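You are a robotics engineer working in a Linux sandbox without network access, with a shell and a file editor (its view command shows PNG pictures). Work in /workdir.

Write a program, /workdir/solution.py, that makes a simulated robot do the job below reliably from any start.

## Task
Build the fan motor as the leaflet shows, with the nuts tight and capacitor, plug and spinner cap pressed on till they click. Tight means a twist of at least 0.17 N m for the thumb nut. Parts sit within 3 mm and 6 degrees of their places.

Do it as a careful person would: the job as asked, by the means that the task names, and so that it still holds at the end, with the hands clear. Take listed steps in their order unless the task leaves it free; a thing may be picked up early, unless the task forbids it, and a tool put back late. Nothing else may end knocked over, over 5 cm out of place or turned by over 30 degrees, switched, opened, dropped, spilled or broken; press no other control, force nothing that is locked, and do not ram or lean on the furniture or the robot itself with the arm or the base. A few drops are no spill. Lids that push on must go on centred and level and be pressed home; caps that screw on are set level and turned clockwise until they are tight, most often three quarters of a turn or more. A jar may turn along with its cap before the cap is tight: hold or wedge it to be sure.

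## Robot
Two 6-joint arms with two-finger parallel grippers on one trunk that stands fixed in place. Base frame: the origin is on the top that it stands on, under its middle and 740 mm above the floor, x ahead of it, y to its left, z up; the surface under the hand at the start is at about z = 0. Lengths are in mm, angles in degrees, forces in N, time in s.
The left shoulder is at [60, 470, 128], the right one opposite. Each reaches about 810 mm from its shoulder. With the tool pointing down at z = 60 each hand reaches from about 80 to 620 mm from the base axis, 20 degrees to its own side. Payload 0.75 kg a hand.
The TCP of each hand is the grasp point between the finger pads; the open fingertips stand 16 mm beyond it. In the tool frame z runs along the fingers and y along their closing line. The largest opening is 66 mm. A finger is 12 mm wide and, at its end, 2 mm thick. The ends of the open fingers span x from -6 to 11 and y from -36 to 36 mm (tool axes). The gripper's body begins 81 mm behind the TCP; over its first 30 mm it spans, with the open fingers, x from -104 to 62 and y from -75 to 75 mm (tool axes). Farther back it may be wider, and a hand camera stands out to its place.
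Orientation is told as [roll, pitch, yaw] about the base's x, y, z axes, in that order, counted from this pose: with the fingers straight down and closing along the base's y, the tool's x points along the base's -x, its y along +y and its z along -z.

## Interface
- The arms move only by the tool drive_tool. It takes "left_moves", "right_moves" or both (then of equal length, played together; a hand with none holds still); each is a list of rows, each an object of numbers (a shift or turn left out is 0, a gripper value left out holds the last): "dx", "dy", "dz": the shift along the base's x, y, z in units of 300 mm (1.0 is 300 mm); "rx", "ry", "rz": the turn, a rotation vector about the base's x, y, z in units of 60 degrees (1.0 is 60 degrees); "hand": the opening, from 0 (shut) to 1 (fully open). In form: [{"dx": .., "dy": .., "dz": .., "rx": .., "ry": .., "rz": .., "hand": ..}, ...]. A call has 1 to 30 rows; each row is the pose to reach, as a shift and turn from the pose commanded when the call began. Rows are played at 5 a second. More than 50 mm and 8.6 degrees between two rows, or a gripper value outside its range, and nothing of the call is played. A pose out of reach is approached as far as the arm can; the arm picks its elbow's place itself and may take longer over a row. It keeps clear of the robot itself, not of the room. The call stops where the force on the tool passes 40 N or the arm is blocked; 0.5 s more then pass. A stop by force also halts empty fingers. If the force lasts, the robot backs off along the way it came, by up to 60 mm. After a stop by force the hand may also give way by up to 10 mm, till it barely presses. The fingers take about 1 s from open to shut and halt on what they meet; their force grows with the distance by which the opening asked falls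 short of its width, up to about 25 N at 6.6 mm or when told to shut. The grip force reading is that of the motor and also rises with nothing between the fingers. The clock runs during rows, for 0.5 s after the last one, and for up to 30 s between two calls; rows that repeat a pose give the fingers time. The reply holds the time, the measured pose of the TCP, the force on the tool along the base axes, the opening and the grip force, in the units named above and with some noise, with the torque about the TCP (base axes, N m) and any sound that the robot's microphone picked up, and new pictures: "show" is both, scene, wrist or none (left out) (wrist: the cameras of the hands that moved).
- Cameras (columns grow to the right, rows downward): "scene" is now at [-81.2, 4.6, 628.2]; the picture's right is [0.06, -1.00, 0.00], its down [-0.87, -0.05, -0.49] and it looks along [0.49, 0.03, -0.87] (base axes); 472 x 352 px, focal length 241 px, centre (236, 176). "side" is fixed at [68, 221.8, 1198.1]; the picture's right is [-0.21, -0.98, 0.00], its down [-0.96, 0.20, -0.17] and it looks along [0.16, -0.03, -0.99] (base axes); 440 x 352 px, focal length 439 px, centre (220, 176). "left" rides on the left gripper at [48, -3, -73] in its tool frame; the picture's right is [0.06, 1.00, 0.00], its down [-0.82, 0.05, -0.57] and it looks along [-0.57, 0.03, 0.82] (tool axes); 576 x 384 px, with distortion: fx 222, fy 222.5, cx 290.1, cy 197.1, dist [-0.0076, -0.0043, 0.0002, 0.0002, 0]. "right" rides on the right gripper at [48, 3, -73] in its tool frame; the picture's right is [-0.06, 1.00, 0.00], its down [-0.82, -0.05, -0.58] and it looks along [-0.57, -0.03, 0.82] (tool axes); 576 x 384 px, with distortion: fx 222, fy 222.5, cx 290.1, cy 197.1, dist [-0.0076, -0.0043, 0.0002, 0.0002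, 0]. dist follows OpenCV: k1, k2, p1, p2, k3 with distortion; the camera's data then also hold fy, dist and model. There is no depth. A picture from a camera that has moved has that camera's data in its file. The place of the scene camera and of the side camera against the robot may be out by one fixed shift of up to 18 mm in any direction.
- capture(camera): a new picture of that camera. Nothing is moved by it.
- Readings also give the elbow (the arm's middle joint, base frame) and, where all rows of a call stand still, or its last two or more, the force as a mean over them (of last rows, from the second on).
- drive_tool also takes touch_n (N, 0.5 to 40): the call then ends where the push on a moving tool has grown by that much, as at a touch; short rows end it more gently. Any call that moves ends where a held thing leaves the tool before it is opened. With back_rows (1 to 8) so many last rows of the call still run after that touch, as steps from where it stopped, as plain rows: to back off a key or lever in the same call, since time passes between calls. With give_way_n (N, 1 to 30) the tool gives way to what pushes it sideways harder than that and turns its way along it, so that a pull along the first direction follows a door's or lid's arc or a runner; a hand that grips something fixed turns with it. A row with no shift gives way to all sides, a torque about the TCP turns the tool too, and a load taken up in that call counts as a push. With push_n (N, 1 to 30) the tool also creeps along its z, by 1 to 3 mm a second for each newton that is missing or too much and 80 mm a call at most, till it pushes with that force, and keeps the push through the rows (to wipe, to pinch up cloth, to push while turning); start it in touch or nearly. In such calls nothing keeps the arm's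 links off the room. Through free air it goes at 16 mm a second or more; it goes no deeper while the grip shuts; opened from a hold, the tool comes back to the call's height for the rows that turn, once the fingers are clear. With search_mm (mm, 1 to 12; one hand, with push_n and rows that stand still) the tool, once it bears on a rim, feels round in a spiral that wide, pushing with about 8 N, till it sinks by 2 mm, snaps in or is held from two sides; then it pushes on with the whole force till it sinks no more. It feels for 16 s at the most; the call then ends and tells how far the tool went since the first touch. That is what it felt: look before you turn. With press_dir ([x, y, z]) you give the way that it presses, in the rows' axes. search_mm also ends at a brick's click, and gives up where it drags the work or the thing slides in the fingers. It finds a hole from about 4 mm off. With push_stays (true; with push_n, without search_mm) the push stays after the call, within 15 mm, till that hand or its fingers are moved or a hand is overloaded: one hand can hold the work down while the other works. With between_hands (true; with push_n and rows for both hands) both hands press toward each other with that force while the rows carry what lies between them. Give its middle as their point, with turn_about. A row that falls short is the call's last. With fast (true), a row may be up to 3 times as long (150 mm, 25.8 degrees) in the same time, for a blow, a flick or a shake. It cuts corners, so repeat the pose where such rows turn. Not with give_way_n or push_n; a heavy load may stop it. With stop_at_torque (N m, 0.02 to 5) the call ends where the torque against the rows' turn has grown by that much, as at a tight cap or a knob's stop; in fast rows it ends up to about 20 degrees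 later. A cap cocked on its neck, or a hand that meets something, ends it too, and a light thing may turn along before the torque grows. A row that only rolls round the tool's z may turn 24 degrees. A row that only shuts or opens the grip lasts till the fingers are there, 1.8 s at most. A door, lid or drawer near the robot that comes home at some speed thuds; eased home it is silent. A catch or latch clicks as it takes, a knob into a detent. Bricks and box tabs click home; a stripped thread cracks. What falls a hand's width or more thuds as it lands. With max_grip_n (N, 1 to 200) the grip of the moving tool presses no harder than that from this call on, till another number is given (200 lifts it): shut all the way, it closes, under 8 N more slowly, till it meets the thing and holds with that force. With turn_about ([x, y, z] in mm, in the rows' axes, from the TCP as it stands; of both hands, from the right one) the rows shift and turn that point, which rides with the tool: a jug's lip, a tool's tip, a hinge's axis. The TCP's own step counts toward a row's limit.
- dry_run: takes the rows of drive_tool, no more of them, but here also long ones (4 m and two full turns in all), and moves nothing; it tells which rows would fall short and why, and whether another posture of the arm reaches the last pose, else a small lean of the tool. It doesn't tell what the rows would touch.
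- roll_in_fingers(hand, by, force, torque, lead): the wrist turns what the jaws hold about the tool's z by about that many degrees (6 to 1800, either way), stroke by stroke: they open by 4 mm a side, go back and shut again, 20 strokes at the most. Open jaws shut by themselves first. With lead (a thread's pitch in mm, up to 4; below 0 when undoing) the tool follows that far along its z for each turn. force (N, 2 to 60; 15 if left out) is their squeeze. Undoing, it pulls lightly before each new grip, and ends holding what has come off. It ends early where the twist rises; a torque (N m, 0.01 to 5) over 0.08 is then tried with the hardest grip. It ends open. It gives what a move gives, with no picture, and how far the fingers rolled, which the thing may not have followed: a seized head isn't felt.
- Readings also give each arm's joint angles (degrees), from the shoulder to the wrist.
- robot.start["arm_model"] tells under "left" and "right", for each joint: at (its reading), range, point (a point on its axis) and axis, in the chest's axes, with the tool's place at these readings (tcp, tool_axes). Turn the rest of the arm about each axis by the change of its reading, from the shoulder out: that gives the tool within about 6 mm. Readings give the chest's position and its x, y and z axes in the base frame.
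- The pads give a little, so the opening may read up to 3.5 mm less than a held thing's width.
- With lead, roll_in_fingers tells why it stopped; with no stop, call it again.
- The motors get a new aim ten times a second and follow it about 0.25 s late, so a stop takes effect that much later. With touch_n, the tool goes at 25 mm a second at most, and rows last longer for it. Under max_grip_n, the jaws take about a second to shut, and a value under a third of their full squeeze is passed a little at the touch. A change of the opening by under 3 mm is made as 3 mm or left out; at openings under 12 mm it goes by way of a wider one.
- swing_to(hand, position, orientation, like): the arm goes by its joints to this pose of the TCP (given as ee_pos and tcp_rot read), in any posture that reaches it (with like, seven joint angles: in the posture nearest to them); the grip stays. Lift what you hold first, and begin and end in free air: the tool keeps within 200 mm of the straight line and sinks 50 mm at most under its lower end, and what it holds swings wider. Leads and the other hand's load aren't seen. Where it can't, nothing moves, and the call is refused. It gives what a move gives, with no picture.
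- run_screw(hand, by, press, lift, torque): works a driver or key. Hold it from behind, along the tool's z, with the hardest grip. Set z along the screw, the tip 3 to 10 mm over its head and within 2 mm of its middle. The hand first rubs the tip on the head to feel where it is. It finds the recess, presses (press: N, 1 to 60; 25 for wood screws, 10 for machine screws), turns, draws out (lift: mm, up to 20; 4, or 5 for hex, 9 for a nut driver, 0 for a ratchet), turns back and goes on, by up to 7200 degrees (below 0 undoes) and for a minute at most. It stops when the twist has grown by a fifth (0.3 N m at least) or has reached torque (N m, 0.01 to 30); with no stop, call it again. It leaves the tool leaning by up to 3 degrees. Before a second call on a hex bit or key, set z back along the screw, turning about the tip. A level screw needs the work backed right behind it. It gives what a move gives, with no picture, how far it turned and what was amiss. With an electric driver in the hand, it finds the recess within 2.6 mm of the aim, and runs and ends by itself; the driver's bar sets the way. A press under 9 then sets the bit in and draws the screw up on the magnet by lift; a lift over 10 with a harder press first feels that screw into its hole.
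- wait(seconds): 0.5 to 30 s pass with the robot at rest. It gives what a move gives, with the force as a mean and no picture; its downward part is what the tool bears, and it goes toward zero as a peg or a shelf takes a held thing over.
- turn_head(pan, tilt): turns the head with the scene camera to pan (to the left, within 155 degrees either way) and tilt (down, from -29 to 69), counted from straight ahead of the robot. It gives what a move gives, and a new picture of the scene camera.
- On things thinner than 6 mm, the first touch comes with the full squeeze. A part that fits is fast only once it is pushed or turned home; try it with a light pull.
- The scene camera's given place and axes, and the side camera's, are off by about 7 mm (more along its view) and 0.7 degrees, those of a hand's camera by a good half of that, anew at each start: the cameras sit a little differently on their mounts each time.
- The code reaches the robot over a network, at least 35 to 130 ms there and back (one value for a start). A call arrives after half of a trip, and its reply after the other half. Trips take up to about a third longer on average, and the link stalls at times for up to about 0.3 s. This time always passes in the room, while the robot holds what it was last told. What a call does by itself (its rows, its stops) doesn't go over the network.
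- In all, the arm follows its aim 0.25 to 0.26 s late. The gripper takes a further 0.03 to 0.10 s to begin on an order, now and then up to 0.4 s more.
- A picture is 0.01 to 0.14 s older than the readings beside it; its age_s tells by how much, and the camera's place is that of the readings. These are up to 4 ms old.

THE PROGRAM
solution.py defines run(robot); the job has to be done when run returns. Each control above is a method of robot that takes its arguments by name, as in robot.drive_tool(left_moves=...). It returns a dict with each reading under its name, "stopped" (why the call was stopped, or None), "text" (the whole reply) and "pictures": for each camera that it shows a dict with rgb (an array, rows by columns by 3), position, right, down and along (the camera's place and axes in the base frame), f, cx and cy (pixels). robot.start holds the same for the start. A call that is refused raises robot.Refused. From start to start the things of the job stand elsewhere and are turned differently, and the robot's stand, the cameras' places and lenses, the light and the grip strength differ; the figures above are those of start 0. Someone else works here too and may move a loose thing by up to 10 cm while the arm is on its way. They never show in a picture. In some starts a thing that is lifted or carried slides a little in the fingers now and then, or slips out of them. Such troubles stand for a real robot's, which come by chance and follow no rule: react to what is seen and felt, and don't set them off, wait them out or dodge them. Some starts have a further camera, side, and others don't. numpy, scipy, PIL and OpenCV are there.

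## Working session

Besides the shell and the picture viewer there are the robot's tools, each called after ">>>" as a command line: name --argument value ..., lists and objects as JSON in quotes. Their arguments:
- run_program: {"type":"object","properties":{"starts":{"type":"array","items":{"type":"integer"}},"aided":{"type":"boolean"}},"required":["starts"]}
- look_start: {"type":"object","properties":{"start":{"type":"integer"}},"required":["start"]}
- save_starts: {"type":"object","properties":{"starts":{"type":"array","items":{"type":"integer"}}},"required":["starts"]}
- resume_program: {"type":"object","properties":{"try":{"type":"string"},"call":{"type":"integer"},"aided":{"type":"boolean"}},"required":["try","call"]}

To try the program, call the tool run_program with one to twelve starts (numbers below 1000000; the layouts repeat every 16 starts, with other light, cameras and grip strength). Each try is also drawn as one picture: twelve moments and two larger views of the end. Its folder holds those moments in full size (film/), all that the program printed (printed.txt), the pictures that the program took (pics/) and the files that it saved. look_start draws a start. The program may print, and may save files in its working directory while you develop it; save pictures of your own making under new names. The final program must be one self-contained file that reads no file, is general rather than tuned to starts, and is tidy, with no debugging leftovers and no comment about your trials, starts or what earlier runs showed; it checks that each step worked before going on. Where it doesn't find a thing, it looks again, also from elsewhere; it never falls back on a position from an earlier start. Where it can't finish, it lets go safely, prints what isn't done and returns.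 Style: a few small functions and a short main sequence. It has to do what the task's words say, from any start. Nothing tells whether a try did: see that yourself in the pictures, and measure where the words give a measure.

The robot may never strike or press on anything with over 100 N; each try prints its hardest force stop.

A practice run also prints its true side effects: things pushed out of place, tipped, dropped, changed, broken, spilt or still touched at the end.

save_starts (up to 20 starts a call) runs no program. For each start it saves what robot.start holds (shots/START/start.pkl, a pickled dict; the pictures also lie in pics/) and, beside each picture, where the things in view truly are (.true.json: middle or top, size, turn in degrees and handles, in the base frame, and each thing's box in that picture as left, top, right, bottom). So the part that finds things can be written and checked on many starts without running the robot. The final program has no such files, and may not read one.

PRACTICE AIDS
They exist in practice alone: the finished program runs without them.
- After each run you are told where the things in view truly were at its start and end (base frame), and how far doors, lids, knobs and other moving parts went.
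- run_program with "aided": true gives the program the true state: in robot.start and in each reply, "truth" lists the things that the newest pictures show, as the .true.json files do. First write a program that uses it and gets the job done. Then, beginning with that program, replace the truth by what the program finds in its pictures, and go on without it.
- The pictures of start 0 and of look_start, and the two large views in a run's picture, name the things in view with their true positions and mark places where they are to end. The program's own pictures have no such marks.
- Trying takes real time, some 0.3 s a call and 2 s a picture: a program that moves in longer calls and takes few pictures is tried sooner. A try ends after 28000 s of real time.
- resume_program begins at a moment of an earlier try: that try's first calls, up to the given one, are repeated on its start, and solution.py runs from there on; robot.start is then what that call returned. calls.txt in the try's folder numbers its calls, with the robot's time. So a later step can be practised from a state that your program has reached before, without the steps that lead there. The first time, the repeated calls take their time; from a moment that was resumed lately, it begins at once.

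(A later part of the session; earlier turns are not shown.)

```bash
cd /workdir; for n in 16 25; do echo == $n; grep 'STEP\|TRIAL\|MISHAP\|UNFIN\|CRASH\|RESULT' runs/014_start$n/dev.txt | cut -c1-190; done
```

```text
== 16
[101 449s] STEP 1 stator yoke cpu 63
[122 501s] TRIAL yoke S2 off -1.3 1.6 T (-2.4 1.5|0.3 f-2) (-1.3 1.2|-67.7 f-2) -> (-0.6 -0.2|-19.0 f-5)  13s
[133 521s] TRIAL yoke P3 off 1.4 2.4 T (1.6 2.6|0.6 f-6) (-0.3 1.0|-34.5 f-4) -> (-0.7 0.9|-35.6 f-6)  9s
[144 541s] TRIAL yoke P7 off -3.3 -0.8 T (-4.2 0.7|0.5 f-6) (-0.9 -0.0|-10.9 f-3) -> (-0.5 0.4|-25.3 f-8)  8s
[156 563s] TRIAL yoke R3 off -1.9 0.7 T (-1.3 1.0|-0.9 f-7) (-0.9 0.7|-18.4 f-6) -> (-1.1 1.3|-28.4 f-8)  9s
[169 593s] TRIAL yoke S2 off 0.3 -2.8 T (-1.2 -2.7|0.6 f-6) (-0.7 1.2|-65.9 f-1) -> (-0.4 -0.4|-29.7 f-6)  14s
[182 622s] TRIAL yoke P3 off -1.0 -3.3 T (-1.4 -3.1|0.5 f-2) (-0.0 -2.0|-0.1 f-5) (-0.7 0.9|-24.0 f-2) -> (-0.8 1.1|-38.4 f-6)  16s
[192 636s] TRIAL yoke -- off -1.9 0.7 T (-0.6 -0.1|-3.7 f-6) -> (-0.9 0.8|-23.2 f-4)  2s
[204 658s] TRIAL yoke P7 off 2.5 -1.3 T (2.0 -2.5|-0.1 f-3) (0.2 0.7|-61.7 f-3) -> (0.3 0.6|-62.4 f-4)  9s
[217 680s]  RESULT stator yoke True tight q 0.56 [ 0.29  0.45  0.05  0.05  0.37 -0.17] free q 0.54 [ 0.29  0.44  0.07  0.04  0.38 -0.17] TRUE [-1.9  1.5 -0.1] tilt 0
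[217 680s] STEP 2 red pole cpu 70
[240 719s] TRIAL pole -- off 1.2 -1.6 F (1.1 -0.4|-6.6 f1) -> (0.8 -0.7|-13.1 f-1)  2s
[259 746s] TRIAL pole R3 off 2.5 -1.2 F (1.3 -0.0|-2.1 f3) (2.0 -0.5|-4.9 f1) -> (1.5 0.3|-11.2 f1)  8s
[276 782s] TRIAL pole S2 off 3.4 0.2 T (1.2 1.2|-0.2 f-3) (1.4 2.4|-0.0 f-0) -> (0.6 2.3|-0.3 f6)  20s
[296 816s] TRIAL pole P3 off -2.0 -0.0 T (-1.3 0.9|-0.2 f-2) (-0.5 0.4|-1.9 f-1) (-0.2 0.4|-14.9 f0) -> (0.1 1.2|-18.3 f-2)  15s
[316 851s] TRIAL pole P7 off -1.5 2.4 T (-2.4 3.9|-0.1 f-2) (-2.0 1.0|-0.8 f5) (-2.7 4.6|-1.1 f12) -> (-2.0 4.9|0.0 f-2)  15s
[332 876s] TRIAL pole R3 off 1.7 -2.9 T (1.5 -2.8|0.1 f-3) (2.2 -1.4|-12.3 f0) -> (2.5 -0.7|-12.9 f-2)  8s
[351 909s] TRIAL pole S2 off -0.3 -2.0 T (-1.5 -2.4|1.0 f-2) (0.4 -0.1|-15.4 f-2) -> (-1.3 -0.8|-7.3 f-2)  14s
[367 934s] TRIAL pole P3 off -2.8 -0.0 T (-2.6 1.1|0.4 f-3) (-1.7 -0.1|-2.6 f1) -> (-1.2 -0.3|-2.7 f-2)  8s
[386 967s] TRIAL pole P7 off 3.2 1.1 T (2.1 0.8|-0.3 f-1) (3.3 2.7|-0.7 f0) (3.3 1.4|-19.4 f4) -> (3.4 1.5|-23.1 f-3)  15s
[404 994s] TRIAL pole R3 off -1.4 -1.5 T (-0.6 -0.9|-0.3 f-2) (-0.6 -1.0|-12.0 f-0) -> (0.1 0.1|-18.9 f-2)  9s
[420 1022s] TRIAL pole S2 off -2.8 -0.1 T (-2.5 -0.3|-0.2 f-1) (0.2 -0.7|-26.7 f-0) -> (-1.4 -1.6|-6.9 f-1)  11s
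[439 1049s] TRIAL pole P3 off 2.7 -2.0 F (1.8 -2.0|-2.1 f4) (1.7 -1.9|-16.8 f2) -> (1.7 -1.8|-16.2 f-2)  8s
[458 1077s] TRIAL pole P7 off 1.9 -0.7 F (0.9 -0.1|-1.8 f3) (0.6 -0.5|-26.2 f6) -> (0.7 -0.2|-21.7 f-5)  9s
[477 1110s] TRIAL pole R3 off -1.5 2.4 T (-0.4 2.4|-0.1 f-2) (-4.1 0.8|-1.2 f19) (-4.9 1.2|-1.5 f19) -> (-5.6 1.6|-1.5 f-1)  15s
[496 1139s]  RESULT red pole True tight q 0.75 [ 0.7   0.43 -0.17  0.1  -1.9   0.01] free q 0.76 [ 0.87  0.25 -1.27  0.23 -2.11  0.07] TRUE [-2.9 -0.  -0.1] tilt 2
[496 1139s] STEP 4 yellow pole cpu 80
[522 1181s] TRIAL pole -- off 1.9 -0.6 F (0.9 0.5|-2.8 f2) -> (0.1 0.2|-9.9 f-3)  2s
[540 1209s] TRIAL pole S2 off 1.8 -2.2 F (0.9 -2.8|-1.3 f4) (1.1 0.0|-27.1 f3) -> (0.9 -0.6|-8.8 f-3)  10s
[557 1234s] TRIAL pole P3 off -3.4 -0.0 F (-3.4 0.6|-1.2 f5) (-0.5 -0.9|-12.2 f1) -> (-0.9 0.7|-23.1 f0)  8s
[575 1261s] TRIAL pole P7 off 0.7 -1.9 F (-0.3 -2.1|-1.4 f6) (0.7 -1.4|-8.6 f0) -> (0.4 0.0|-22.5 f1)  8s
[593 1289s] TRIAL pole R3 off 2.3 -1.6 F (1.0 -1.7|-1.4 f7) (1.4 -1.3|-5.0 f-2) -> (0.9 -1.3|-12.6 f-0)  8s
[610 1324s] TRIAL pole S2 off 0.6 3.3 F (0.3 3.1|-1.1 f6) (-1.5 5.1|-0.9 f1) -> (-1.4 5.1|-1.0 f4)  19s
[629 1352s] TRIAL pole P3 off -0.1 -2.0 T (-3.0 2.1|-0.7 f-2) (0.2 -0.6|-27.2 f6) -> (0.7 0.8|-26.3 f5)  10s
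[646 1379s] TRIAL pole P7 off 1.6 2.3 F (0.4 1.9|-1.6 f5) (1.9 -0.1|-28.0 f17) -> (1.8 0.9|-20.5 f-4)  9s
[664 1412s] TRIAL pole R3 off 2.1 -2.7 F (1.5 -3.7|-0.8 f6) (1.9 -4.8|-1.2 f8) (2.5 -2.3|-3.5 f1) -> (2.6 -2.2|-10.5 f2)  15s
[681 1442s] TRIAL pole S2 off -1.7 -1.1 F (-2.2 -1.0|-1.1 f5) (-1.6 0.8|-27.3 f6) -> (-1.5 -0.1|-10.7 f-4)  13s
[701 1476s] TRIAL pole P3 off 1.8 -2.2 F (0.8 -2.8|-0.9 f5) (1.3 -1.3|-0.9 f0) (2.7 -0.2|-10.8 f1) -> (1.7 -0.4|-18.0 f-4)  15s
[719 1497s] TRIAL pole -- off 3.3 0.9 F (2.0 0.5|-2.6 f4) -> (1.8 -0.1|-5.3 f-2)  2s
[735 1528s] TRIAL pole P7 off 0.2 2.0 T (0.1 2.8|-1.4 f-0) (-0.1 2.3|-1.1 f11) (-1.1 0.7|-27.0 f4) -> (-1.2 1.6|-27.1 f-4)  16s
[752 1551s]  RESULT yellow pole True tight q 0.69 [ 0.38  0.76 -0.1   0.21 -1.48  0.15] free q 0.71 [ 0.67  1.02 -0.5   0.48 -1.69  0.39] TRUE [-2.5  1.9 -0.1] tilt 1
== 25
[66 279s] STEP 1 stator yoke cpu 53
[69 317s] MISHAP the stator yoke is no longer where it was
[92 383s] TRIAL yoke S2 off 0.2 -2.0 T (0.6 -2.6|0.1 f-5) (-1.2 0.7|-67.3 f4) -> (-1.4 1.0|-67.2 f-3)  18s
[104 406s] TRIAL yoke P3 off 1.3 2.5 T (1.4 2.8|0.1 f-2) (-0.7 1.3|-2.0 f-4) -> (-0.6 0.6|-6.7 f-5)  8s
[114 425s] TRIAL yoke P7 off -2.5 -2.3 T (-2.3 -1.2|0.9 f-4) (0.3 -0.8|-13.7 f-4) -> (0.0 -0.6|-25.9 f-6)  9s
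[125 446s] TRIAL yoke R3 off -2.0 -0.0 T (-2.7 -0.5|0.6 f-1) (-0.6 1.3|-16.6 f-6) -> (-0.5 1.3|-26.3 f-6)  9s
[138 465s]  RESULT stator yoke True tight q 0.63 [-0.65  0.53  0.16 -0.07 -0.06 -0.01] free q 0.61 [-0.65  0.52  0.18 -0.09 -0.04 -0.02] TRUE [-1.7  2.6 -0.1] tilt 0
[138 465s] STEP 2 red pole cpu 60
[161 523s] TRIAL pole S2 off -2.0 0.2 T (-0.1 2.0|0.2 f-2) (1.0 -0.0|-26.3 f4) -> (-1.2 -0.6|-8.6 f-2)  22s
[176 540s] TRIAL pole -- off 1.9 -2.1 F (1.3 -0.4|-4.3 f-0) -> (1.6 -0.9|-9.7 f1)  2s
[192 565s] TRIAL pole P3 off -2.1 -2.6 T (0.3 -1.7|1.0 f-2) (0.8 -1.1|-18.9 f4) -> (0.8 -1.5|-26.9 f2)  9s
[209 592s] TRIAL pole P7 off 2.0 0.4 F (1.2 -0.2|-1.4 f4) (-0.5 -1.4|-26.7 f4) -> (1.3 0.4|-17.1 f-3)  9s
[226 620s] TRIAL pole R3 off -1.3 -2.5 F (-2.6 -1.9|0.0 f7) (-1.6 -1.7|-2.4 f0) -> (-0.7 -1.2|-11.3 f1)  9s
[244 647s] TRIAL pole S2 off -3.2 -1.0 T (-2.2 -0.7|0.8 f-2) (0.3 -1.0|-26.5 f8) -> (-1.5 -1.7|-8.4 f-4)  9s
[263 674s] TRIAL pole P3 off -2.0 0.3 T (-1.3 0.5|-0.3 f-2) (-0.3 -0.3|-3.1 f-0) -> (0.2 -0.1|-13.0 f1)  9s
[283 710s] TRIAL pole P7 off 0.8 2.7 T (0.5 3.3|0.1 f-3) (-0.3 3.2|-0.6 f7) (1.8 5.3|-1.4 f11) -> (1.7 5.2|0.7 f-3)  15s
[301 743s] TRIAL pole R3 off 0.3 3.4 F (-0.2 4.0|-0.9 f5) (-3.0 5.7|-0.6 f4) (-1.1 4.6|-0.4 f-1) -> (-2.4 4.8|-0.7 f1)  15s
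[320 780s] TRIAL pole S2 off -0.6 1.9 F (-2.1 2.3|-0.4 f6) (-2.0 1.3|-0.7 f5) -> (-4.2 -0.9|-3.4 f2)  19s
[340 814s] TRIAL pole P3 off 2.5 1.3 F (1.7 1.8|-1.3 f6) (1.8 -0.6|-3.2 f1) (1.3 0.0|-27.2 f8) -> (1.4 0.2|-27.1 f1)  16s
[355 832s] TRIAL pole -- off 3.1 -1.3 F (1.6 -0.7|-6.0 f0) -> (1.1 -1.0|-12.4 f-0)  2s
[373 864s] TRIAL pole P7 off 1.9 0.5 T (1.3 1.5|-0.0 f-3) (1.4 1.4|-0.6 f12) (2.8 -0.1|-7.0 f2) -> (1.6 -0.0|-19.0 f-3)  15s
[393 899s] TRIAL pole R3 off 2.6 1.1 T (1.1 2.1|0.5 f-2) (-0.7 1.3|-1.1 f14) (0.0 0.8|-1.8 f14) -> (-0.2 0.8|-1.7 f2)  15s
[409 921s] TRIAL pole S2 off 0.7 -3.3 T (1.3 -2.4|0.4 f-2) (1.2 -1.1|-23.6 f0) -> (-0.7 -2.2|-7.8 f-1)  6s
[425 946s] TRIAL pole P3 off -2.0 0.3 T (-2.1 -1.3|-0.2 f-2) (0.7 0.9|-18.2 f-0) -> (1.2 0.8|-23.3 f-3)  9s
[445 978s]  RESULT red pole True tight q 0.71 [ 0.41  0.62 -0.21  0.43 -2.09 -0.19] free q 0.74 [ 0.75  0.37 -1.98  0.54 -2.37 -0.09] TRUE [-1.   2.  -0.1] tilt 2
[445 978s] STEP 4 yellow pole cpu 72
[471 1025s] TRIAL pole P7 off -0.5 1.9 F (-2.7 1.4|-0.5 f7) (1.0 0.3|-26.3 f9) -> (-0.5 0.0|-21.0 f-4)  9s
[491 1061s] TRIAL pole R3 off 1.7 2.2 T (-0.3 3.9|0.7 f-2) (1.6 0.1|-0.0 f14) (0.6 -0.3|-10.5 f2) -> (-0.1 -0.2|-16.2 f-6)  15s
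[508 1100s] TRIAL pole S2 off -3.3 1.0 T (-2.2 2.2|0.5 f-1) (0.5 -1.4|-25.0 f-2) -> (1.4 -2.8|-9.5 f-4)  22s
[526 1121s] TRIAL pole -- off 1.6 1.2 F (0.7 -0.9|-5.3 f-1) -> (1.1 -1.6|-11.8 f-1)  2s
[543 1146s] TRIAL pole P3 off 0.5 -2.8 T (-0.5 -3.2|3.1 f-2) (0.1 -0.9|-12.8 f-1) -> (-0.5 0.1|-18.4 f-5)  8s
[559 1167s] TRIAL pole -- off 3.4 0.1 F (1.9 -0.4|-5.1 f-1) -> (2.3 -0.7|-11.7 f1)  2s
[576 1198s] TRIAL pole P7 off -0.2 2.0 T (-2.2 4.8|2.1 f-2) (0.8 1.3|0.7 f8) (-2.3 3.2|0.9 f8) -> (-2.2 2.5|2.9 f-2)  16s
[596 1232s] TRIAL pole R3 off -2.3 -1.5 F (-3.1 -2.3|1.1 f6) (-1.2 -1.6|-0.5 f1) (-1.0 -0.7|-2.4 f1) -> (-0.4 -0.8|-10.4 f-1)  15s
[611 1256s] TRIAL pole S2 off -3.4 -0.5 F (-3.1 -1.2|0.7 f6) (0.6 -1.3|-25.6 f1) -> (0.8 -1.6|-9.7 f-5)  9s
[626 1274s] TRIAL pole -- off -1.5 -1.3 F (-0.2 -0.8|-4.0 f1) -> (0.6 -0.8|-9.7 f0)  2s
[642 1298s] TRIAL pole P3 off -2.8 0.3 F (-0.6 -0.5|-1.3 f4) (0.2 -0.3|-23.7 f0) -> (-1.1 0.4|-18.9 f-4)  9s
[656 1327s] TRIAL pole P7 off -1.4 -3.1 T (-2.7 -3.9|0.7 f0) (0.2 -4.2|0.7 f5) (-0.9 0.8|-19.1 f4) -> (-0.6 1.2|-24.6 f-3)  15s
[675 1360s] TRIAL pole R3 off 2.0 0.2 F (1.3 0.5|-1.1 f3) (1.7 0.1|-2.6 f0) (1.9 -0.8|-4.0 f0) -> (1.4 -1.4|-11.0 f2)  15s
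[689 1397s] TRIAL pole S2 off 1.5 2.4 T (0.8 1.6|0.3 f-0) (0.2 1.1|-25.6 f2) -> (-1.4 1.2|-19.9 f0)  22s
[708 1422s]  RESULT yellow pole True tight q 0.60 [-0.77  0.28 -0.1   0.37 -0.53 -0.39] free q 0.63 [-0.76  0.05 -0.8   0.39 -0.52 -0.52] TRUE [-0.9  3.  -0.1] tilt 1
```

```bash
cd /workdir; for n in 21 24; do echo == $n; grep 'STEP\|TRIAL\|MISHAP\|UNFIN\|CRASH\|RESULT' runs/014_start$n/dev.txt | cut -c1-190; done
```

```text
== 21
[60 279s] STEP 1 stator yoke cpu 48
[81 345s] TRIAL yoke S2 off -0.1 2.0 F (-0.7 0.6|-0.8 f-2) (0.1 -0.4|-66.8 f2) -> (-0.4 0.3|-59.2 f-5)  25s
[93 367s] TRIAL yoke P3 off -2.1 -1.9 T (-4.4 -0.5|1.8 f-7) (0.2 -0.5|-11.4 f-3) -> (0.1 0.1|-22.8 f-7)  9s
[105 389s] TRIAL yoke P7 off -3.1 1.5 T (-4.0 1.3|1.4 f-6) (-1.1 -0.4|-49.0 f-4) -> (-0.4 -0.1|-48.0 f-5)  10s
[115 403s] TRIAL yoke -- off -1.9 -0.5 F (-0.6 0.4|-5.0 f-4) -> (-0.8 0.4|-14.2 f-5)  2s
[126 421s]  RESULT stator yoke True tight q 0.72 [ 0.28 -0.2   0.07  0.01 -0.35 -0.28] free q 0.73 [ 0.29 -0.21  0.08  0.01 -0.36 -0.28] TRUE [-1.5  0.3 -0.1] tilt 0
[126 421s] STEP 9 end shield cpu 52
[146 464s] TRIAL shield R3 off -2.0 0.4 T (-2.0 1.8|0.5 f-2) (-1.9 0.8|-10.6 f-1) -> (-1.7 0.7|-16.3 f0)  8s
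[154 476s] TRIAL shield -- off 2.6 0.9 F (0.4 -0.5|-4.9 f3) -> (-0.6 -1.1|-12.8 f-0)  2s
[166 496s] TRIAL shield S2 off -3.3 0.8 T (-5.4 1.1|0.6 f-1) (-1.1 -1.6|-5.0 f1) -> (0.3 -2.3|-7.5 f0)  6s
[176 512s] TRIAL shield -- off 2.0 -0.2 T (0.8 -0.9|-2.8 f-2) -> (0.5 -0.2|-15.6 f2)  2s
[187 533s] TRIAL shield P3 off 1.3 2.5 T (0.6 3.8|0.4 f-2) (1.0 -1.0|-6.8 f0) -> (0.0 0.1|-19.9 f1)  9s
[189 540s] MISHAP the end shield slipped out of the fingers
[197 575s] MISHAP no end shield is known
[197 575s] MISHAP no end shield is known
[197 575s] STEP 10 thumb nut cpu 63
[215 618s] TRIAL nut P7 off -1.7 -1.1 T (-1.6 -0.8|-0.2 f-2) (-1.4 -0.3|-12.8 f4) -> (-1.6 -0.2|-12.8 f-1)  8s
[226 632s] TRIAL nut -- off -2.8 0.2 F (-2.4 0.2|-4.1 f0) -> (-0.7 -0.2|-11.6 f3)  2s
[234 643s] TRIAL nut -- off -1.7 -2.9 F (-1.8 -2.4|-7.8 f-1) -> (-0.7 -2.6|-9.7 f4)  2s
[245 656s] TRIAL nut -- off 1.2 1.6 F (1.2 1.7|-5.1 f1) -> (1.7 2.3|-8.4 f5)  2s
[254 667s] TRIAL nut -- off -1.5 -2.4 F (-1.2 -1.7|-4.2 f1) -> (-0.5 -0.5|-13.4 f-2)  2s
[263 679s] TRIAL nut -- off 0.9 3.3 F (-0.3 3.0|-6.0 f-1) -> (-0.6 3.6|-7.6 f7)  2s
[273 691s] TRIAL nut -- off 1.5 1.3 F (1.2 1.9|-5.6 f0) -> (-0.2 0.4|-11.1 f-1)  2s
[283 703s] TRIAL nut -- off -0.6 -2.7 F (-0.6 -1.5|-6.0 f0) -> (-0.3 -1.0|-10.3 f0)  2s
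[294 716s] TRIAL nut -- off -3.3 -0.7 F (-4.5 0.7|-6.0 f-0) -> (-5.5 1.1|-7.9 f5)  2s
[304 729s] TRIAL nut -- off -1.1 1.7 F (-1.0 2.0|-6.9 f-1) -> (0.3 2.3|-8.1 f5)  2s
[312 739s] TRIAL nut -- off 2.8 -0.2 F (3.1 0.7|-4.1 f2) -> (3.6 1.4|-7.8 f1)  2s
[321 750s] TRIAL nut -- off -2.5 2.3 F (-1.7 2.5|-5.0 f-0) -> (-1.1 2.6|-7.9 f2)  2s
[331 762s] TRIAL nut -- off -1.9 -0.6 F (-1.5 -0.6|-5.2 f1) -> (-1.1 0.0|-11.7 f-0)  2s
[340 774s] TRIAL nut -- off -1.5 2.4 F (-2.3 2.6|-6.5 f-0) -> (-3.0 3.2|-8.5 f6)  2s
[351 788s] TRIAL nut -- off 3.0 1.6 F (4.1 1.6|-5.7 f1) -> (3.3 2.3|-8.2 f0)  2s
[362 801s] TRIAL nut -- off -0.4 -2.0 F (0.1 -1.2|-4.5 f-0) -> (-0.4 -0.2|-11.6 f0)  2s
[377 984s]  RESULT thumb nut True tight q 0.92 [ 0.4  -0.2   0.04  0.2  -0.35  0.01] free q 0.89 [ 0.64 -0.11 -0.08  0.83 -1.22  0.22] TRUE [-1.   0.4 -0.5] tilt 0
== 24
[119 531s] STEP 1 stator yoke cpu 70
[140 578s]  RESULT stator yoke True tight q 0.51 [ 0.16 -0.36  0.57 -0.42 -0.17  0.02] free q 0.52 [ 0.19 -0.4   0.64 -0.45 -0.21  0.03] TRUE [-0.8 -1.3 -0.1] tilt 0
[140 578s] STEP 9 end shield cpu 72
[160 616s] TRIAL shield -- off -0.8 1.8 F (-0.9 1.4|-3.8 f0) -> (-1.2 1.8|-12.7 f-1)  2s
[169 647s] TRIAL shield S2 off -0.5 -2.8 T (-1.6 -2.5|0.2 f-1) (-3.2 -2.4|-1.3 f4) -> (-3.5 -1.9|-1.4 f1)  20s
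[180 662s] TRIAL shield -- off 1.4 3.1 F (-0.4 2.2|-4.0 f0) -> (-1.0 1.5|-11.8 f0)  2s
[190 682s] TRIAL shield P3 off 1.9 -0.5 T (0.2 0.3|0.8 f-3) (1.8 0.4|-9.6 f4) -> (0.5 1.0|-25.9 f1)  8s
[192 686s] MISHAP the end shield slipped out of the fingers
[204 721s] MISHAP the end shield slipped out of the fingers
[218 781s] MISHAP no end shield is known
[218 781s] STEP 10 thumb nut cpu 89
[227 800s] MISHAP the fingers missed the thumb nut
[261 902s] TRIAL nut P7 off 2.0 0.0 T (2.0 1.1|-0.7 f-2) (1.2 -0.9|-7.5 f7) -> (1.6 -1.1|-7.9 f17)  8s
[273 923s] TRIAL nut R3 off 2.1 -1.9 F (3.2 -0.6|-1.8 f5) (1.5 -1.0|-3.9 f1) -> (1.1 -0.3|-7.2 f-0)  9s
[286 958s] TRIAL nut S2 off 0.5 3.4 T (1.0 4.2|-1.4 f-2) (1.0 -0.0|-7.2 f7) -> (2.1 -1.1|-2.6 f4)  20s
[297 972s] TRIAL nut -- off 0.4 -2.0 F (0.1 -1.2|-3.1 f3) -> (1.0 0.0|-7.0 f2)  2s
[310 994s] TRIAL nut P3 off 2.5 -1.2 F (1.2 -0.8|-2.2 f6) (1.2 -0.7|-6.2 f11) -> (2.6 -1.9|-14.5 f16)  9s
[321 1009s] TRIAL nut -- off -3.2 1.2 F (-3.8 1.7|-5.0 f1) -> (-5.8 2.7|-9.8 f-1)  2s
[332 1023s] TRIAL nut -- off -0.4 -2.0 F (-2.1 -0.5|-7.6 f0) -> (-2.8 0.1|-9.0 f3)  2s
[343 1039s] TRIAL nut -- off 2.8 0.4 F (2.9 0.3|-6.2 f0) -> (4.6 -0.4|-6.6 f5)  2s
[354 1053s] TRIAL nut -- off -0.4 -3.4 F (0.0 -2.8|-4.8 f0) -> (1.6 -2.3|-5.2 f-2)  2s
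[364 1066s] TRIAL nut -- off -1.2 -1.6 F (-0.9 -0.6|-4.7 f5) -> (-2.2 0.4|-3.9 f-3)  2s
[375 1079s] TRIAL nut -- off 1.4 2.4 F (1.6 3.5|-4.8 f3) -> (1.7 3.6|-4.8 f6)  2s
[386 1092s] TRIAL nut -- off 2.8 -1.9 F (3.8 -2.6|-5.0 f0) -> (4.2 -3.0|-7.6 f-1)  2s
[396 1106s] TRIAL nut -- off 0.8 -1.8 F (0.4 -1.6|-4.4 f0) -> (2.2 -2.8|-5.3 f4)  2s
[407 1121s] TRIAL nut -- off -0.2 -2.8 F (-1.3 -3.6|-4.3 f3) -> (-2.4 -4.0|-5.4 f-1)  3s
[419 1136s] TRIAL nut -- off 1.7 -2.9 F (1.1 -2.1|-7.4 f-2) -> (1.4 -2.2|-8.9 f4)  2s
[430 1152s] TRIAL nut -- off 0.7 -1.9 F (-0.2 -0.4|-3.5 f2) -> (-0.7 0.7|-8.4 f1)  2s
[442 1173s] MISHAP the thumb nut slipped out of the fingers
[493 1336s] TRIAL nut P7 off -2.0 -0.2 T (-0.0 -0.8|2.8 f7) (-0.1 -0.4|2.8 f11) (-0.7 -0.8|2.7 f8) -> (-0.6 -1.1|2.9 f4)  15s
[504 1353s] TRIAL nut -- off -1.7 2.2 F (-1.4 2.9|-4.5 f1) -> (-0.9 4.0|-9.7 f2)  2s
[516 1370s] TRIAL nut -- off -0.5 -3.4 F (-0.5 -1.2|-7.4 f-2) -> (0.8 -0.1|-12.4 f-0)  2s
[526 1386s] TRIAL nut -- off -1.4 1.4 F (-0.9 1.3|-4.3 f2) -> (-1.6 2.1|-13.4 f0)  2s
[538 1404s] TRIAL nut -- off -0.2 -2.8 F (-1.3 -3.2|-5.5 f-0) -> (-2.8 -4.4|-11.7 f2)  2s
[547 1417s] TRIAL nut -- off -3.3 0.7 F (-3.8 1.3|-7.8 f-2) -> (-3.9 1.7|-12.6 f-0)  2s
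[558 1431s] TRIAL nut -- off -0.5 -1.9 F (-0.8 -0.5|-4.4 f0) -> (0.2 -1.5|-10.0 f0)  2s
[569 1447s] TRIAL nut -- off -2.3 1.6 F (-2.3 2.0|-6.6 f0) -> (-2.3 3.0|-14.4 f-0)  2s
[584 1492s]  RESULT thumb nut True tight q 0.65 [-2.27 -2.27  0.23  0.07 -0.32 -0.01] free q 0.72 [-1.28 -1.15  3.67 -1.75  0.13 -0.36] TRUE [-1.5 -0.1  5.5] tilt 0
```

```bash
cd /workdir; for n in 20 29; do echo == $n; grep 'STEP\|TRIAL\|MISHAP\|UNFIN\|CRASH\|RESULT' runs/014_start$n/dev.txt | cut -c1-190; done
```

```text
== 20
[62 266s] STEP 14 plug cpu 52
[81 344s] MISHAP the plug is no longer where it was
[93 394s] MISHAP no plug is known
[93 394s] MISHAP no plug is known
[93 394s] STEP 15 capacitor cpu 70
[150 546s] TRIAL capacitor S2 off -1.2 1.6 F (-2.5 2.3|-0.9 f8) (-1.0 4.9|-0.8 f8) -> (0.3 3.4|-0.4 f-1)  19s
[163 574s] TRIAL capacitor P3 off -2.8 -0.2 T (-2.5 -0.3|-1.8 f-2) (-3.1 -1.1|-3.0 f5) (-8.3 0.5|-3.4 f7) -> (-7.6 1.4|-1.7 f-2)  15s
[176 599s] TRIAL capacitor P7 off 3.4 -0.1 F (2.8 -0.8|-1.5 f7) (8.7 -0.2|-2.2 f7) (-0.4 0.2|-3.6 f4) -> (-0.2 0.1|-3.7 f-0)  15s
[189 626s] TRIAL capacitor R3 off 1.8 -0.9 F (2.0 -1.8|-2.3 f5) (3.0 1.4|-2.3 f8) (2.1 1.4|-2.2 f4) -> (2.0 1.5|-2.4 f1)  15s
[200 656s] TRIAL capacitor S2 off 2.6 1.0 T (1.4 2.4|-1.8 f-1) (4.5 0.7|-2.2 f6) -> (4.7 0.3|-2.5 f-1)  20s
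[213 682s] TRIAL capacitor P3 off 3.0 1.6 F (4.7 1.5|-2.0 f6) (5.9 3.4|-1.7 f8) (-0.7 3.7|-1.3 f-1) -> (-1.2 2.8|-1.3 f-2)  15s
[224 707s] TRIAL capacitor P7 off -0.1 -2.0 T (0.1 0.5|-1.2 f-1) (1.8 -2.3|-2.1 f3) (-0.3 -2.1|-5.5 f7) -> (-0.3 -2.1|-5.5 f7)  13s
[237 734s] TRIAL capacitor R3 off -0.4 2.8 T (-1.4 5.7|-1.9 f-1) (1.8 0.6|-1.9 f17) (1.1 1.1|-2.3 f11) -> (1.0 2.1|-1.6 f-1)  15s
[246 761s] TRIAL capacitor S2 off 3.1 -1.3 F (2.5 -1.9|-2.0 f5) (-0.1 -1.8|-6.1 f7) -> (-0.1 -1.8|-6.1 f7)  17s
[259 788s] TRIAL capacitor P3 off -1.7 1.1 F (-3.5 2.2|-1.5 f8) (-1.4 1.4|-1.7 f2) (-3.6 4.1|-1.8 f3) -> (-4.7 4.4|-1.5 f-2)  15s
[272 814s] TRIAL capacitor P7 off 1.5 2.4 F (0.5 2.0|-1.9 f4) (3.6 -2.0|-2.2 f9) (-2.0 4.9|-1.7 f7) -> (-1.9 4.8|-2.3 f16)  15s
[285 841s] TRIAL capacitor R3 off 3.0 1.6 T (2.2 3.3|-1.2 f-1) (5.2 -3.0|-1.7 f11) (5.2 -0.0|-1.4 f15) -> (4.7 0.0|0.2 f0)  15s
[294 870s] TRIAL capacitor S2 off 0.4 2.0 T (-0.2 3.6|-1.6 f-1) (0.5 1.4|-2.2 f8) -> (0.2 1.6|-2.7 f0)  20s
[304 888s] TRIAL capacitor P3 off -0.1 -2.8 T (-0.1 -0.3|-1.9 f-1) (-0.2 -1.7|-7.7 f10) -> (-0.2 -1.7|-7.7 f10)  6s
[317 914s] TRIAL capacitor P7 off -0.4 3.4 T (-1.4 4.8|-0.5 f-1) (-0.1 3.0|-1.0 f14) (-3.4 4.8|-0.9 f10) -> (-2.9 3.5|-2.2 f18)  15s
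[330 941s] TRIAL capacitor R3 off 0.4 2.0 T (-0.8 3.5|-1.2 f-1) (2.0 -0.9|-1.7 f10) (3.2 -3.6|-2.0 f12) -> (2.2 -2.7|-1.6 f-2)  15s
[346 974s]  RESULT capacitor True tight q 0.54 [-0.18  0.2   0.12  0.13 -0.34  0.45] free q 0.58 [-1.54 -5.56  5.07 -4.7   4.4   2.82] TRUE [-78.8 107.9 -28.1] tilt 28
[346 974s] STEP 0 bearing cpu 91
[363 1024s] TRIAL bearing S2 off 2.0 0.3 T (2.1 0.8|-2.1 f-0) (0.6 2.5|-3.4 f4) -> (0.6 2.2|-3.5 f2) click 19s
[373 1048s] MISHAP the bearing would not go in
[397 1104s] TRIAL bearing P3 off -2.0 -0.0 T (-3.4 1.3|-1.8 f-1) (-2.1 0.7|-3.4 f1) (-2.8 -1.0|-3.5 f3) -> (-3.9 0.6|-2.0 f-1)  15s
[409 1130s] TRIAL bearing P7 off -0.6 2.7 T (-1.8 1.9|-1.8 f-1) (-1.0 1.9|-2.6 f-2) (-1.7 1.8|-3.0 f9) -> (-2.8 3.5|-0.1 f-0)  15s
[423 1161s] TRIAL bearing R3 off 1.4 -3.1 T (3.6 -1.5|-0.7 f0) (4.4 -0.7|-2.4 f12) (5.3 -2.0|-4.1 f15) -> (6.0 -1.4|-4.1 f4)  15s
[431 1194s] TRIAL bearing S2 off -1.2 -1.6 T (1.4 2.6|3.8 f1) (2.0 2.2|0.7 f9) -> (1.9 2.5|0.7 f6)  20s
[441 1218s] MISHAP the bearing would not go in
[465 1269s] TRIAL bearing -- off 1.7 -1.1 T (-0.7 -0.4|-2.8 f-0) -> (-2.3 2.1|-2.9 f0)  2s
[476 1297s] TRIAL bearing P3 off 2.8 -0.2 T (2.7 1.2|-2.2 f-1) (1.6 2.7|-2.3 f-1) (2.7 -1.0|-2.7 f4) -> (3.0 -0.9|-2.9 f1)  15s
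[487 1322s] MISHAP the bearing would not go in
== 29
[137 607s] STEP 14 plug cpu 80
[184 738s] TRIAL plug S2 off 1.7 -1.1 T (1.0 -0.6|-1.3 f-1) (-0.1 -1.2|-6.6 f10) -> (-0.1 -1.2|-6.6 f10)  17s
[197 765s] TRIAL plug P3 off 2.8 -0.5 T (0.4 4.7|-1.6 f-1) (2.6 0.9|-2.4 f3) (-0.3 -1.4|-2.6 f-0) -> (-0.3 -1.7|-3.4 f1)  15s
[210 792s] TRIAL plug P7 off -2.1 2.6 T (-1.0 4.6|-2.5 f0) (-1.2 1.2|-2.3 f6) (-5.7 6.8|-2.1 f16) -> (-3.4 5.3|-3.1 f21)  15s
[221 806s] TRIAL plug -- off 0.6 -1.9 T (0.5 -1.2|-3.1 f-2) -> (0.4 -1.4|-3.3 f-0)  2s
[229 816s] TRIAL plug -- off 1.2 -2.6 F (0.2 -1.2|-4.0 f6) -> (0.2 -1.2|-4.0 f6)  0s
[237 838s] TRIAL plug R3 off -3.2 1.0 T (-3.9 0.8|-2.0 f0) (-3.3 -1.4|-3.6 f16) (-4.0 -3.3|-4.6 f20) -> (-4.0 -3.3|-4.6 f20)  13s
[247 853s] TRIAL plug -- off 0.8 -1.8 T (0.4 -1.6|-3.4 f2) -> (-0.3 -0.2|-6.6 f2)  2s
[259 869s] TRIAL plug -- off -1.5 -2.3 T (-3.5 -1.7|-2.8 f1) -> (-3.4 -1.6|-3.5 f2)  2s
[269 881s] TRIAL plug -- off -3.1 1.3 T (-3.6 1.2|-3.9 f0) -> (-4.0 1.1|-4.1 f2)  2s
[277 894s] TRIAL plug -- off 0.4 -2.0 T (-0.2 -0.9|-4.1 f-1) -> (-0.2 -0.9|-4.1 f-1)  0s
[284 903s] TRIAL plug -- off -0.1 2.8 F (-0.7 3.8|-5.4 f2) -> (-0.7 3.8|-5.4 f2)  0s
[292 915s] TRIAL plug -- off -2.9 1.8 F (-4.0 1.9|-4.7 f5) -> (-4.0 1.9|-4.7 f5)  0s
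[301 926s] TRIAL plug -- off -1.6 -1.2 F (-3.1 -1.4|-5.5 f1) -> (-3.1 -1.4|-5.5 f1)  0s
[310 939s] TRIAL plug -- off -2.7 -0.8 F (-4.3 -0.6|-6.0 f1) -> (-4.3 -0.6|-6.0 f1)  0s
[319 952s] TRIAL plug -- off 2.6 -2.1 F (0.8 -1.1|-6.1 f2) -> (0.8 -1.1|-6.1 f2)  0s
[325 960s] TRIAL plug -- off 1.0 -1.7 F (-0.6 -0.8|-6.0 f1) -> (-0.6 -0.8|-6.0 f1)  0s
[341 982s]  RESULT plug False tight q 0.08 [-0.13 -0.29  0.52 -0.28 -0.26  0.04] free q 0.37 [-0.86  0.95 -4.31  9.18  0.59 -0.77] TRUE [ 83.3 117.8 -23. ] tilt 0
[341 982s] STEP 15 capacitor cpu 100
[389 1116s] TRIAL capacitor S2 off 1.6 1.1 T (1.7 1.9|-0.4 f-0) (1.3 1.0|-1.1 f8) -> (0.1 1.6|-1.7 f-1)  20s
[399 1133s] TRIAL capacitor P3 off -0.2 -2.8 T (-0.2 0.2|-1.2 f-1) (0.1 -0.8|-6.3 f-2) -> (0.1 -0.8|-6.3 f-2)  7s
[412 1160s] TRIAL capacitor P7 off 3.4 0.1 F (3.1 0.7|-0.9 f6) (5.8 -0.2|-1.3 f7) (1.2 2.0|-0.9 f11) -> (1.7 1.4|-1.4 f16)  15s
[425 1188s] TRIAL capacitor R3 off 0.1 -2.0 T (0.4 -1.6|-0.5 f-1) (-0.0 -4.2|-1.0 f15) (-0.7 -3.8|-0.8 f18) -> (-0.2 -2.8|-0.7 f-1)  15s
[437 1219s] TRIAL capacitor S2 off -2.6 -1.0 T (-2.7 -0.6|0.0 f-1) (-1.7 -1.4|-2.5 f4) -> (-1.4 -1.5|-3.5 f20)  20s
[447 1238s] TRIAL capacitor P3 off 2.1 -2.6 T (2.6 -2.6|-0.3 f-1) (0.5 -1.2|-4.2 f9) -> (0.5 -1.2|-4.2 f9)  7s
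[457 1256s] TRIAL capacitor P7 off -0.7 1.9 T (-2.2 3.8|-0.5 f-2) (-0.3 -1.7|-6.1 f6) -> (-0.3 -1.7|-6.1 f6)  7s
[467 1274s] TRIAL capacitor R3 off -1.8 2.1 T (-4.0 5.4|0.1 f-2) (-0.0 -0.9|-4.9 f6) -> (-0.0 -0.9|-4.9 f6)  7s
[479 1304s] TRIAL capacitor S2 off 2.5 2.2 F (2.4 2.5|-1.2 f6) (-0.4 1.0|-1.2 f5) -> (-0.0 0.2|-1.6 f16)  19s
[491 1325s] TRIAL capacitor P3 off -1.9 0.5 T (-1.6 3.8|-0.3 f-2) (0.3 -0.9|-3.5 f1) -> (0.4 -1.1|-2.1 f-1)  9s
[501 1344s] TRIAL capacitor P7 off 0.6 2.7 T (-0.4 3.5|2.7 f-1) (0.4 -1.6|-0.9 f10) -> (0.3 -2.1|-4.7 f-2)  9s
[512 1369s] TRIAL capacitor R3 off 0.1 3.4 T (-0.1 1.9|0.3 f-1) (1.0 -0.3|-1.0 f7) (0.3 -1.6|-4.8 f5) -> (0.3 -1.6|-4.8 f5)  13s
[520 1396s] TRIAL capacitor S2 off -1.4 -1.5 T (-2.1 0.7|0.1 f-1) (-0.0 -1.6|-9.8 f-3) -> (-0.0 -1.6|-9.8 f-3) click 16s
[538 1437s]  RESULT capacitor True tight q 0.59 [ 0.19 -0.59  0.19 -0.53  0.16  0.15] free q 0.58 [-0.45 -2.43  1.4  -2.08  2.05  2.07] TRUE [ 22.4 -53.2  -1.1] tilt 0
```

```bash
cd /workdir; cat src/c_models.py | sed -n 1,147p | cut -c1-200
```

```text
# ---------------------------------------------------------------- the things, upright and with their foot at the origin

QUARTERS = [turn(Z, angle) for angle in (0, 90, 180, 270)]
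STUD = 41.72


def polygon(apothem, sides, count, phase=0.0):
    """A regular polygon as so many points, evenly spread in angle."""
    a = 2 * np.pi * np.arange(count) / count
    off_middle = (a - np.radians(phase) + np.pi / sides) % (2 * np.pi / sides) - np.pi / sides
    return np.c_[np.cos(a), np.sin(a)] * (apothem / np.cos(off_middle))[:, None]


def frame(x, y, rim, z0, z1, paint):
    """A rectangular wall around a hollow of these half widths."""
    return wall(rectangle(-x, x, -y, y), rectangle(-x - rim, x + rim, -y - rim, y + rim), z0, z1, paint)


def base_model():
    outer, inner = polygon(50.9, 12, 48, 15), polygon(39.9, 8, 48)
    loops = ((0 * outer, 17.6), (outer, 17.6), (outer, 40.1), (inner, 40.1), (inner, 24.1), (0 * inner, 24.1))
    stud = tube(0, 8.5, 10, 40.3, 'grey', 16) + tube(0, 2.9, 40.3, 108, 'steel', 12)
    bolt = prism(polygon(4.2, 6, 6, 30), 10, 13, 'steel')
    return (box(-75, 75, -80, 80, 0, 10, 'plate') + loft([np.c_[o, np.full(48, z)] for o, z in loops], 'grey')
            + tube(15.6, 17.8, 24.1, 28.1, 'grey') + placed(placed(stud, shift(STUD, STUD)), *QUARTERS)
            + placed(frame(12.3, 6.3, 2.8, 24.1, 33.1, 'white'), shift(y=85)) + box(-18, 18, 50, 98, 19, 24.1, 'grey')
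            + placed(frame(19.5, 8.6, 2.1, 24.1, 32.6, 'black'), shift(y=-85)) + box(-21.8, 21.8, -98, -50, 19, 24.1, 'grey')
            + placed(bolt, *[shift(x, y) for x in (-66.2, 66.2) for y in (-71.1, 71.1)]))


def board_model():
    pockets = placed(frame(15, 7.5, 3.7, 12, 19.6, 'wood'), *[shift(91, 106.3 - 55.5 * n) for n in range(4)])
    return (box(-117, 117, -135.2, 135.2, 0, 12, 'wood') + placed(tube(5.6, 15.8, 12, 21.5, 'wood'), shift(21.3, -105.6))
            + pockets + placed(frame(20, 8.7, 3.7, 12, 19.6, 'wood'), shift(90, -112.8)))


def leaflet_model():
    """A sheet that leans back by 30 degrees on its stand, with its lower edge along y."""
    return loft([np.c_[rectangle(max(z - 12, 0) * 0.577, 170, -218, 218), np.full(4, z)]
                 for z in np.arange(0, 290, 12)] + [np.tile([170, 0, 288], (4, 1))], 'white')


def yoke_model():
    eighth = [(47, 0), (47, 7.4), (40, 4.4), (40, 10.5), (40, 16.57), (36.1, 20.47), (32.19, 24.38)]
    quarter = np.array(eighth + [(28.28, 28.28)] + [(y, x) for x, y in eighth[:0:-1]])
    inner = np.concatenate([quarter @ q[:2, :2].T for q in QUARTERS])
    lug = placed(tube(3.35, 8.2, 0, 26, 'iron', 20), shift(STUD, STUD))
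    return wall(inner, polygon(52, 1000, len(inner)), 0, 26, 'iron') + placed(lug, *QUARTERS)


def pole_model(paint):
    """The dovetail points along x."""
    a = np.radians(np.linspace(-33.2, 33.2, 7))
    back, face = (np.c_[np.cos(a) * r - 32.6, np.sin(a) * r] for r in (25.9, 22.5))
    outer, inner = ([(x, 0), (x, top), (-x, top), (-x, 0)] for x, top in ((6.6, 51), (5.4, 49.8)))
    return (placed(strip(outer, inner, -13.8, 13.8, paint), turn(X, 90)) + box(-5.4, 5.4, -12, 12, 2.2, 47.8, 'copper')
            + prism(np.array([(6.6, -4.1), (13.9, -6.7), (13.9, 6.7), (6.6, 4.1)]), 11.4, 37.5, 'iron')
            + strip(back, face, 11.4, 37.5, 'iron'))


def rotor_model():
    body = [(4.9, 13.2), (20.8, 13.2), (20.8, 16), (20.8, 41.8), (20.8, 43.2), (20.4, 44.2), (19.6, 44.8), (18.6, 45), (4.9, 45)]
    shaft = [(4.9, 92.6), (4, 92.6), (4, 141), (3.7, 141.6), (3, 142), (0, 142)]
    return lathe([(0, 0), (4.9, 0), *body, *shaft], ['steel'] * 4 + ['iron'] + ['grey'] * 5 + ['steel'] * 6)


def bearing_model():
    profile = [(5.1, 0), (8.1, 0), (12.55, 0), (15, 0), (15, 9), (12.55, 9), (8.1, 9), (5.5, 9), (5.1, 0)]
    return lathe(profile, ['steel', 'black', 'steel', 'steel'] * 2, 32)


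def shield_model():
    hub = lathe([(7.8, 30.9), (15.4, 30.9), (15.4, 22.3), (19.9, 22.3), (19.9, 39), (7.8, 39), (7.8, 30.9)], 'grey', 32)
    arm = box(19.4, 51.7, -4.7, 4.7, 25.6, 30.7, 'grey') + placed(tube(3.35, 7.8, 0, 31.1, 'grey', 20), shift(59))
    return hub + tube(47.9, 52.2, 25.3, 30.6, 'grey', 48) + placed(placed(arm, turn(Z, 45)), *QUARTERS)


def nut_model():
    return lathe([(3.2, 0), (6, 0), (6, 4.5), (11.5, 4.5), (11.5, 14.6), (3.2, 14.6), (3.2, 0)], 'brass')


def plug_model():
    wire = [apply(shift(7.4 * np.cos(a), 0, 28 + 6.9 * np.sin(a)) @ turn(Y, -np.degrees(a)) @ turn(X, 90), ring(1, 0, 8))
            for a in np.linspace(0, np.pi, 7)]
    return box(-12, 12, -5.8, 5.8, 0, 28, 'white') + loft(wire, 'blue')


def capacitor_model():
    label = box(-15.5, 15.5, 7.8, 7.9, 20.5, 26.5, 'steel')
    return box(-19, 19, -7.8, 7.8, 0, 30, 'black') + placed(label, QUARTERS[0], QUARTERS[2])


def impeller_model():
    half = np.array([(18.7, 10.4, 8), (41.3, 30, 9), (65.5, 43, 9), (79.7, 39, 6.5), (97.3, 15.3, 2.3)])
    edge = np.r_[half * [1, -1, -1], half[::-1]] + 13 * Z
    spine = edge * [0.99, 0, 0] + 13 * Z
    blade = loft([spine - Z, edge - Z, edge + Z, spine + Z], 'blue')
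    return tube(4.1, 20.3, 0, 25.5, 'blue', 32) + placed(blade, *[turn(Z, a) for a in (0, 120, 240)])


def cap_model():
    return lathe([(0, 12), (4, 12), (4, 0), (13, 0), (13, 12), (11.7, 18), (6.2, 23), (0, 23)], 'white')


def finger_corners(gap):
    """The corners of the convex pieces that make up both fingers, in the tool's axes."""
    sections = ((16, -1.6, 8.1, 0, 1.8), (-30, -18.2, 21, 4.6, 18.4), (-55, -27, 28, 7, 27),
                (-48, -20, 24, 6, 42), (-70, -28, 31, 7, 42))
    loops = [np.c_[rectangle(*section[1:]) + (0, gap / 2), np.full(4, section[0])] for section in sections]
    return [np.concatenate(piece) * [1, side, 1] for piece in (loops[:3], loops[3:]) for side in (1, -1)]


FINGER = Solid([skin for corners in finger_corners(0)[::2] for skin in loft(corners.reshape(-1, 4, 3)[::-1], 'black')], 50)


class Kind(Solid):
    """A kind of thing. It looks the same after so many turns about its axis, and some kinds upside down as well.
    It can rest with each of the given directions pointing down. A mass is given, in kg, where it matters."""

    def __init__(self, name, skins, turns=1, flips=False, rests=(-Z,), spacing=1.5, mass=0.0):
        super().__init__(skins, spacing)
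        self.name, self.round, self.mass = name, turns == ROUND, mass
        over = shift(*self.middle * Z) @ turn(X, 180) @ shift(*-self.middle * Z)
        self.alike = np.array([turn(Z, 360 * n / turns) @ p for p in (np.eye(4), over)[:1 + flips] for n in range(turns)])
        self.downs, self.rests = np.array(rests), [onto(down, -Z) for down in rests]
        self.hull = np.r_[self.corners[ConvexHull(self.corners).vertices], self.points[evenly(np.ones(len(self.points)), 40)]]


ROUND = 24
BASE = Kind('base', base_model(), spacing=3)
BOARD = Kind('board', board_model(), spacing=3)
LEAFLET = Kind('leaflet', leaflet_model(), spacing=50)
BEARING = Kind('bearing', bearing_model(), ROUND, True, (-Z, X))
YOKE = Kind('stator yoke', yoke_model(), 4, True, spacing=2, mass=0.55)
RED_POLE = Kind('red pole', pole_model('red'), rests=(-Z, Z, X, -X, Y, -Y))
YELLOW_POLE = Kind('yellow pole', pole_model('yellow'), rests=(-Z, Z, X, -X, Y, -Y))
ROTOR = Kind('rotor', rotor_model(), ROUND, rests=(-Z, X), spacing=2, mass=0.45)
SPACER = Kind('spacer', tube(5.2, 9, 0, 14, 'brass'), ROUND, True, (-Z, X))
SHIELD = Kind('end shield', shield_model(), 4, rests=(-Z, Z), spacing=2)
NUT = Kind('thumb nut', nut_model(), ROUND, rests=(-Z, Z, X))
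PLUG = Kind('plug', plug_model(), 2, rests=(-Z, X, Y))
CAPACITOR = Kind('capacitor', capacitor_model(), 2, rests=(-Z, Z, X, Y))
COLLAR = Kind('drive collar', tube(4.3, 11, 0, 10, 'black'), ROUND, True, (-Z, X))
IMPELLER = Kind('impeller', impeller_model(), 3, True, spacing=3)
CAP = Kind('spinner cap', cap_model(), ROUND, rests=(-Z, Z, X))
```

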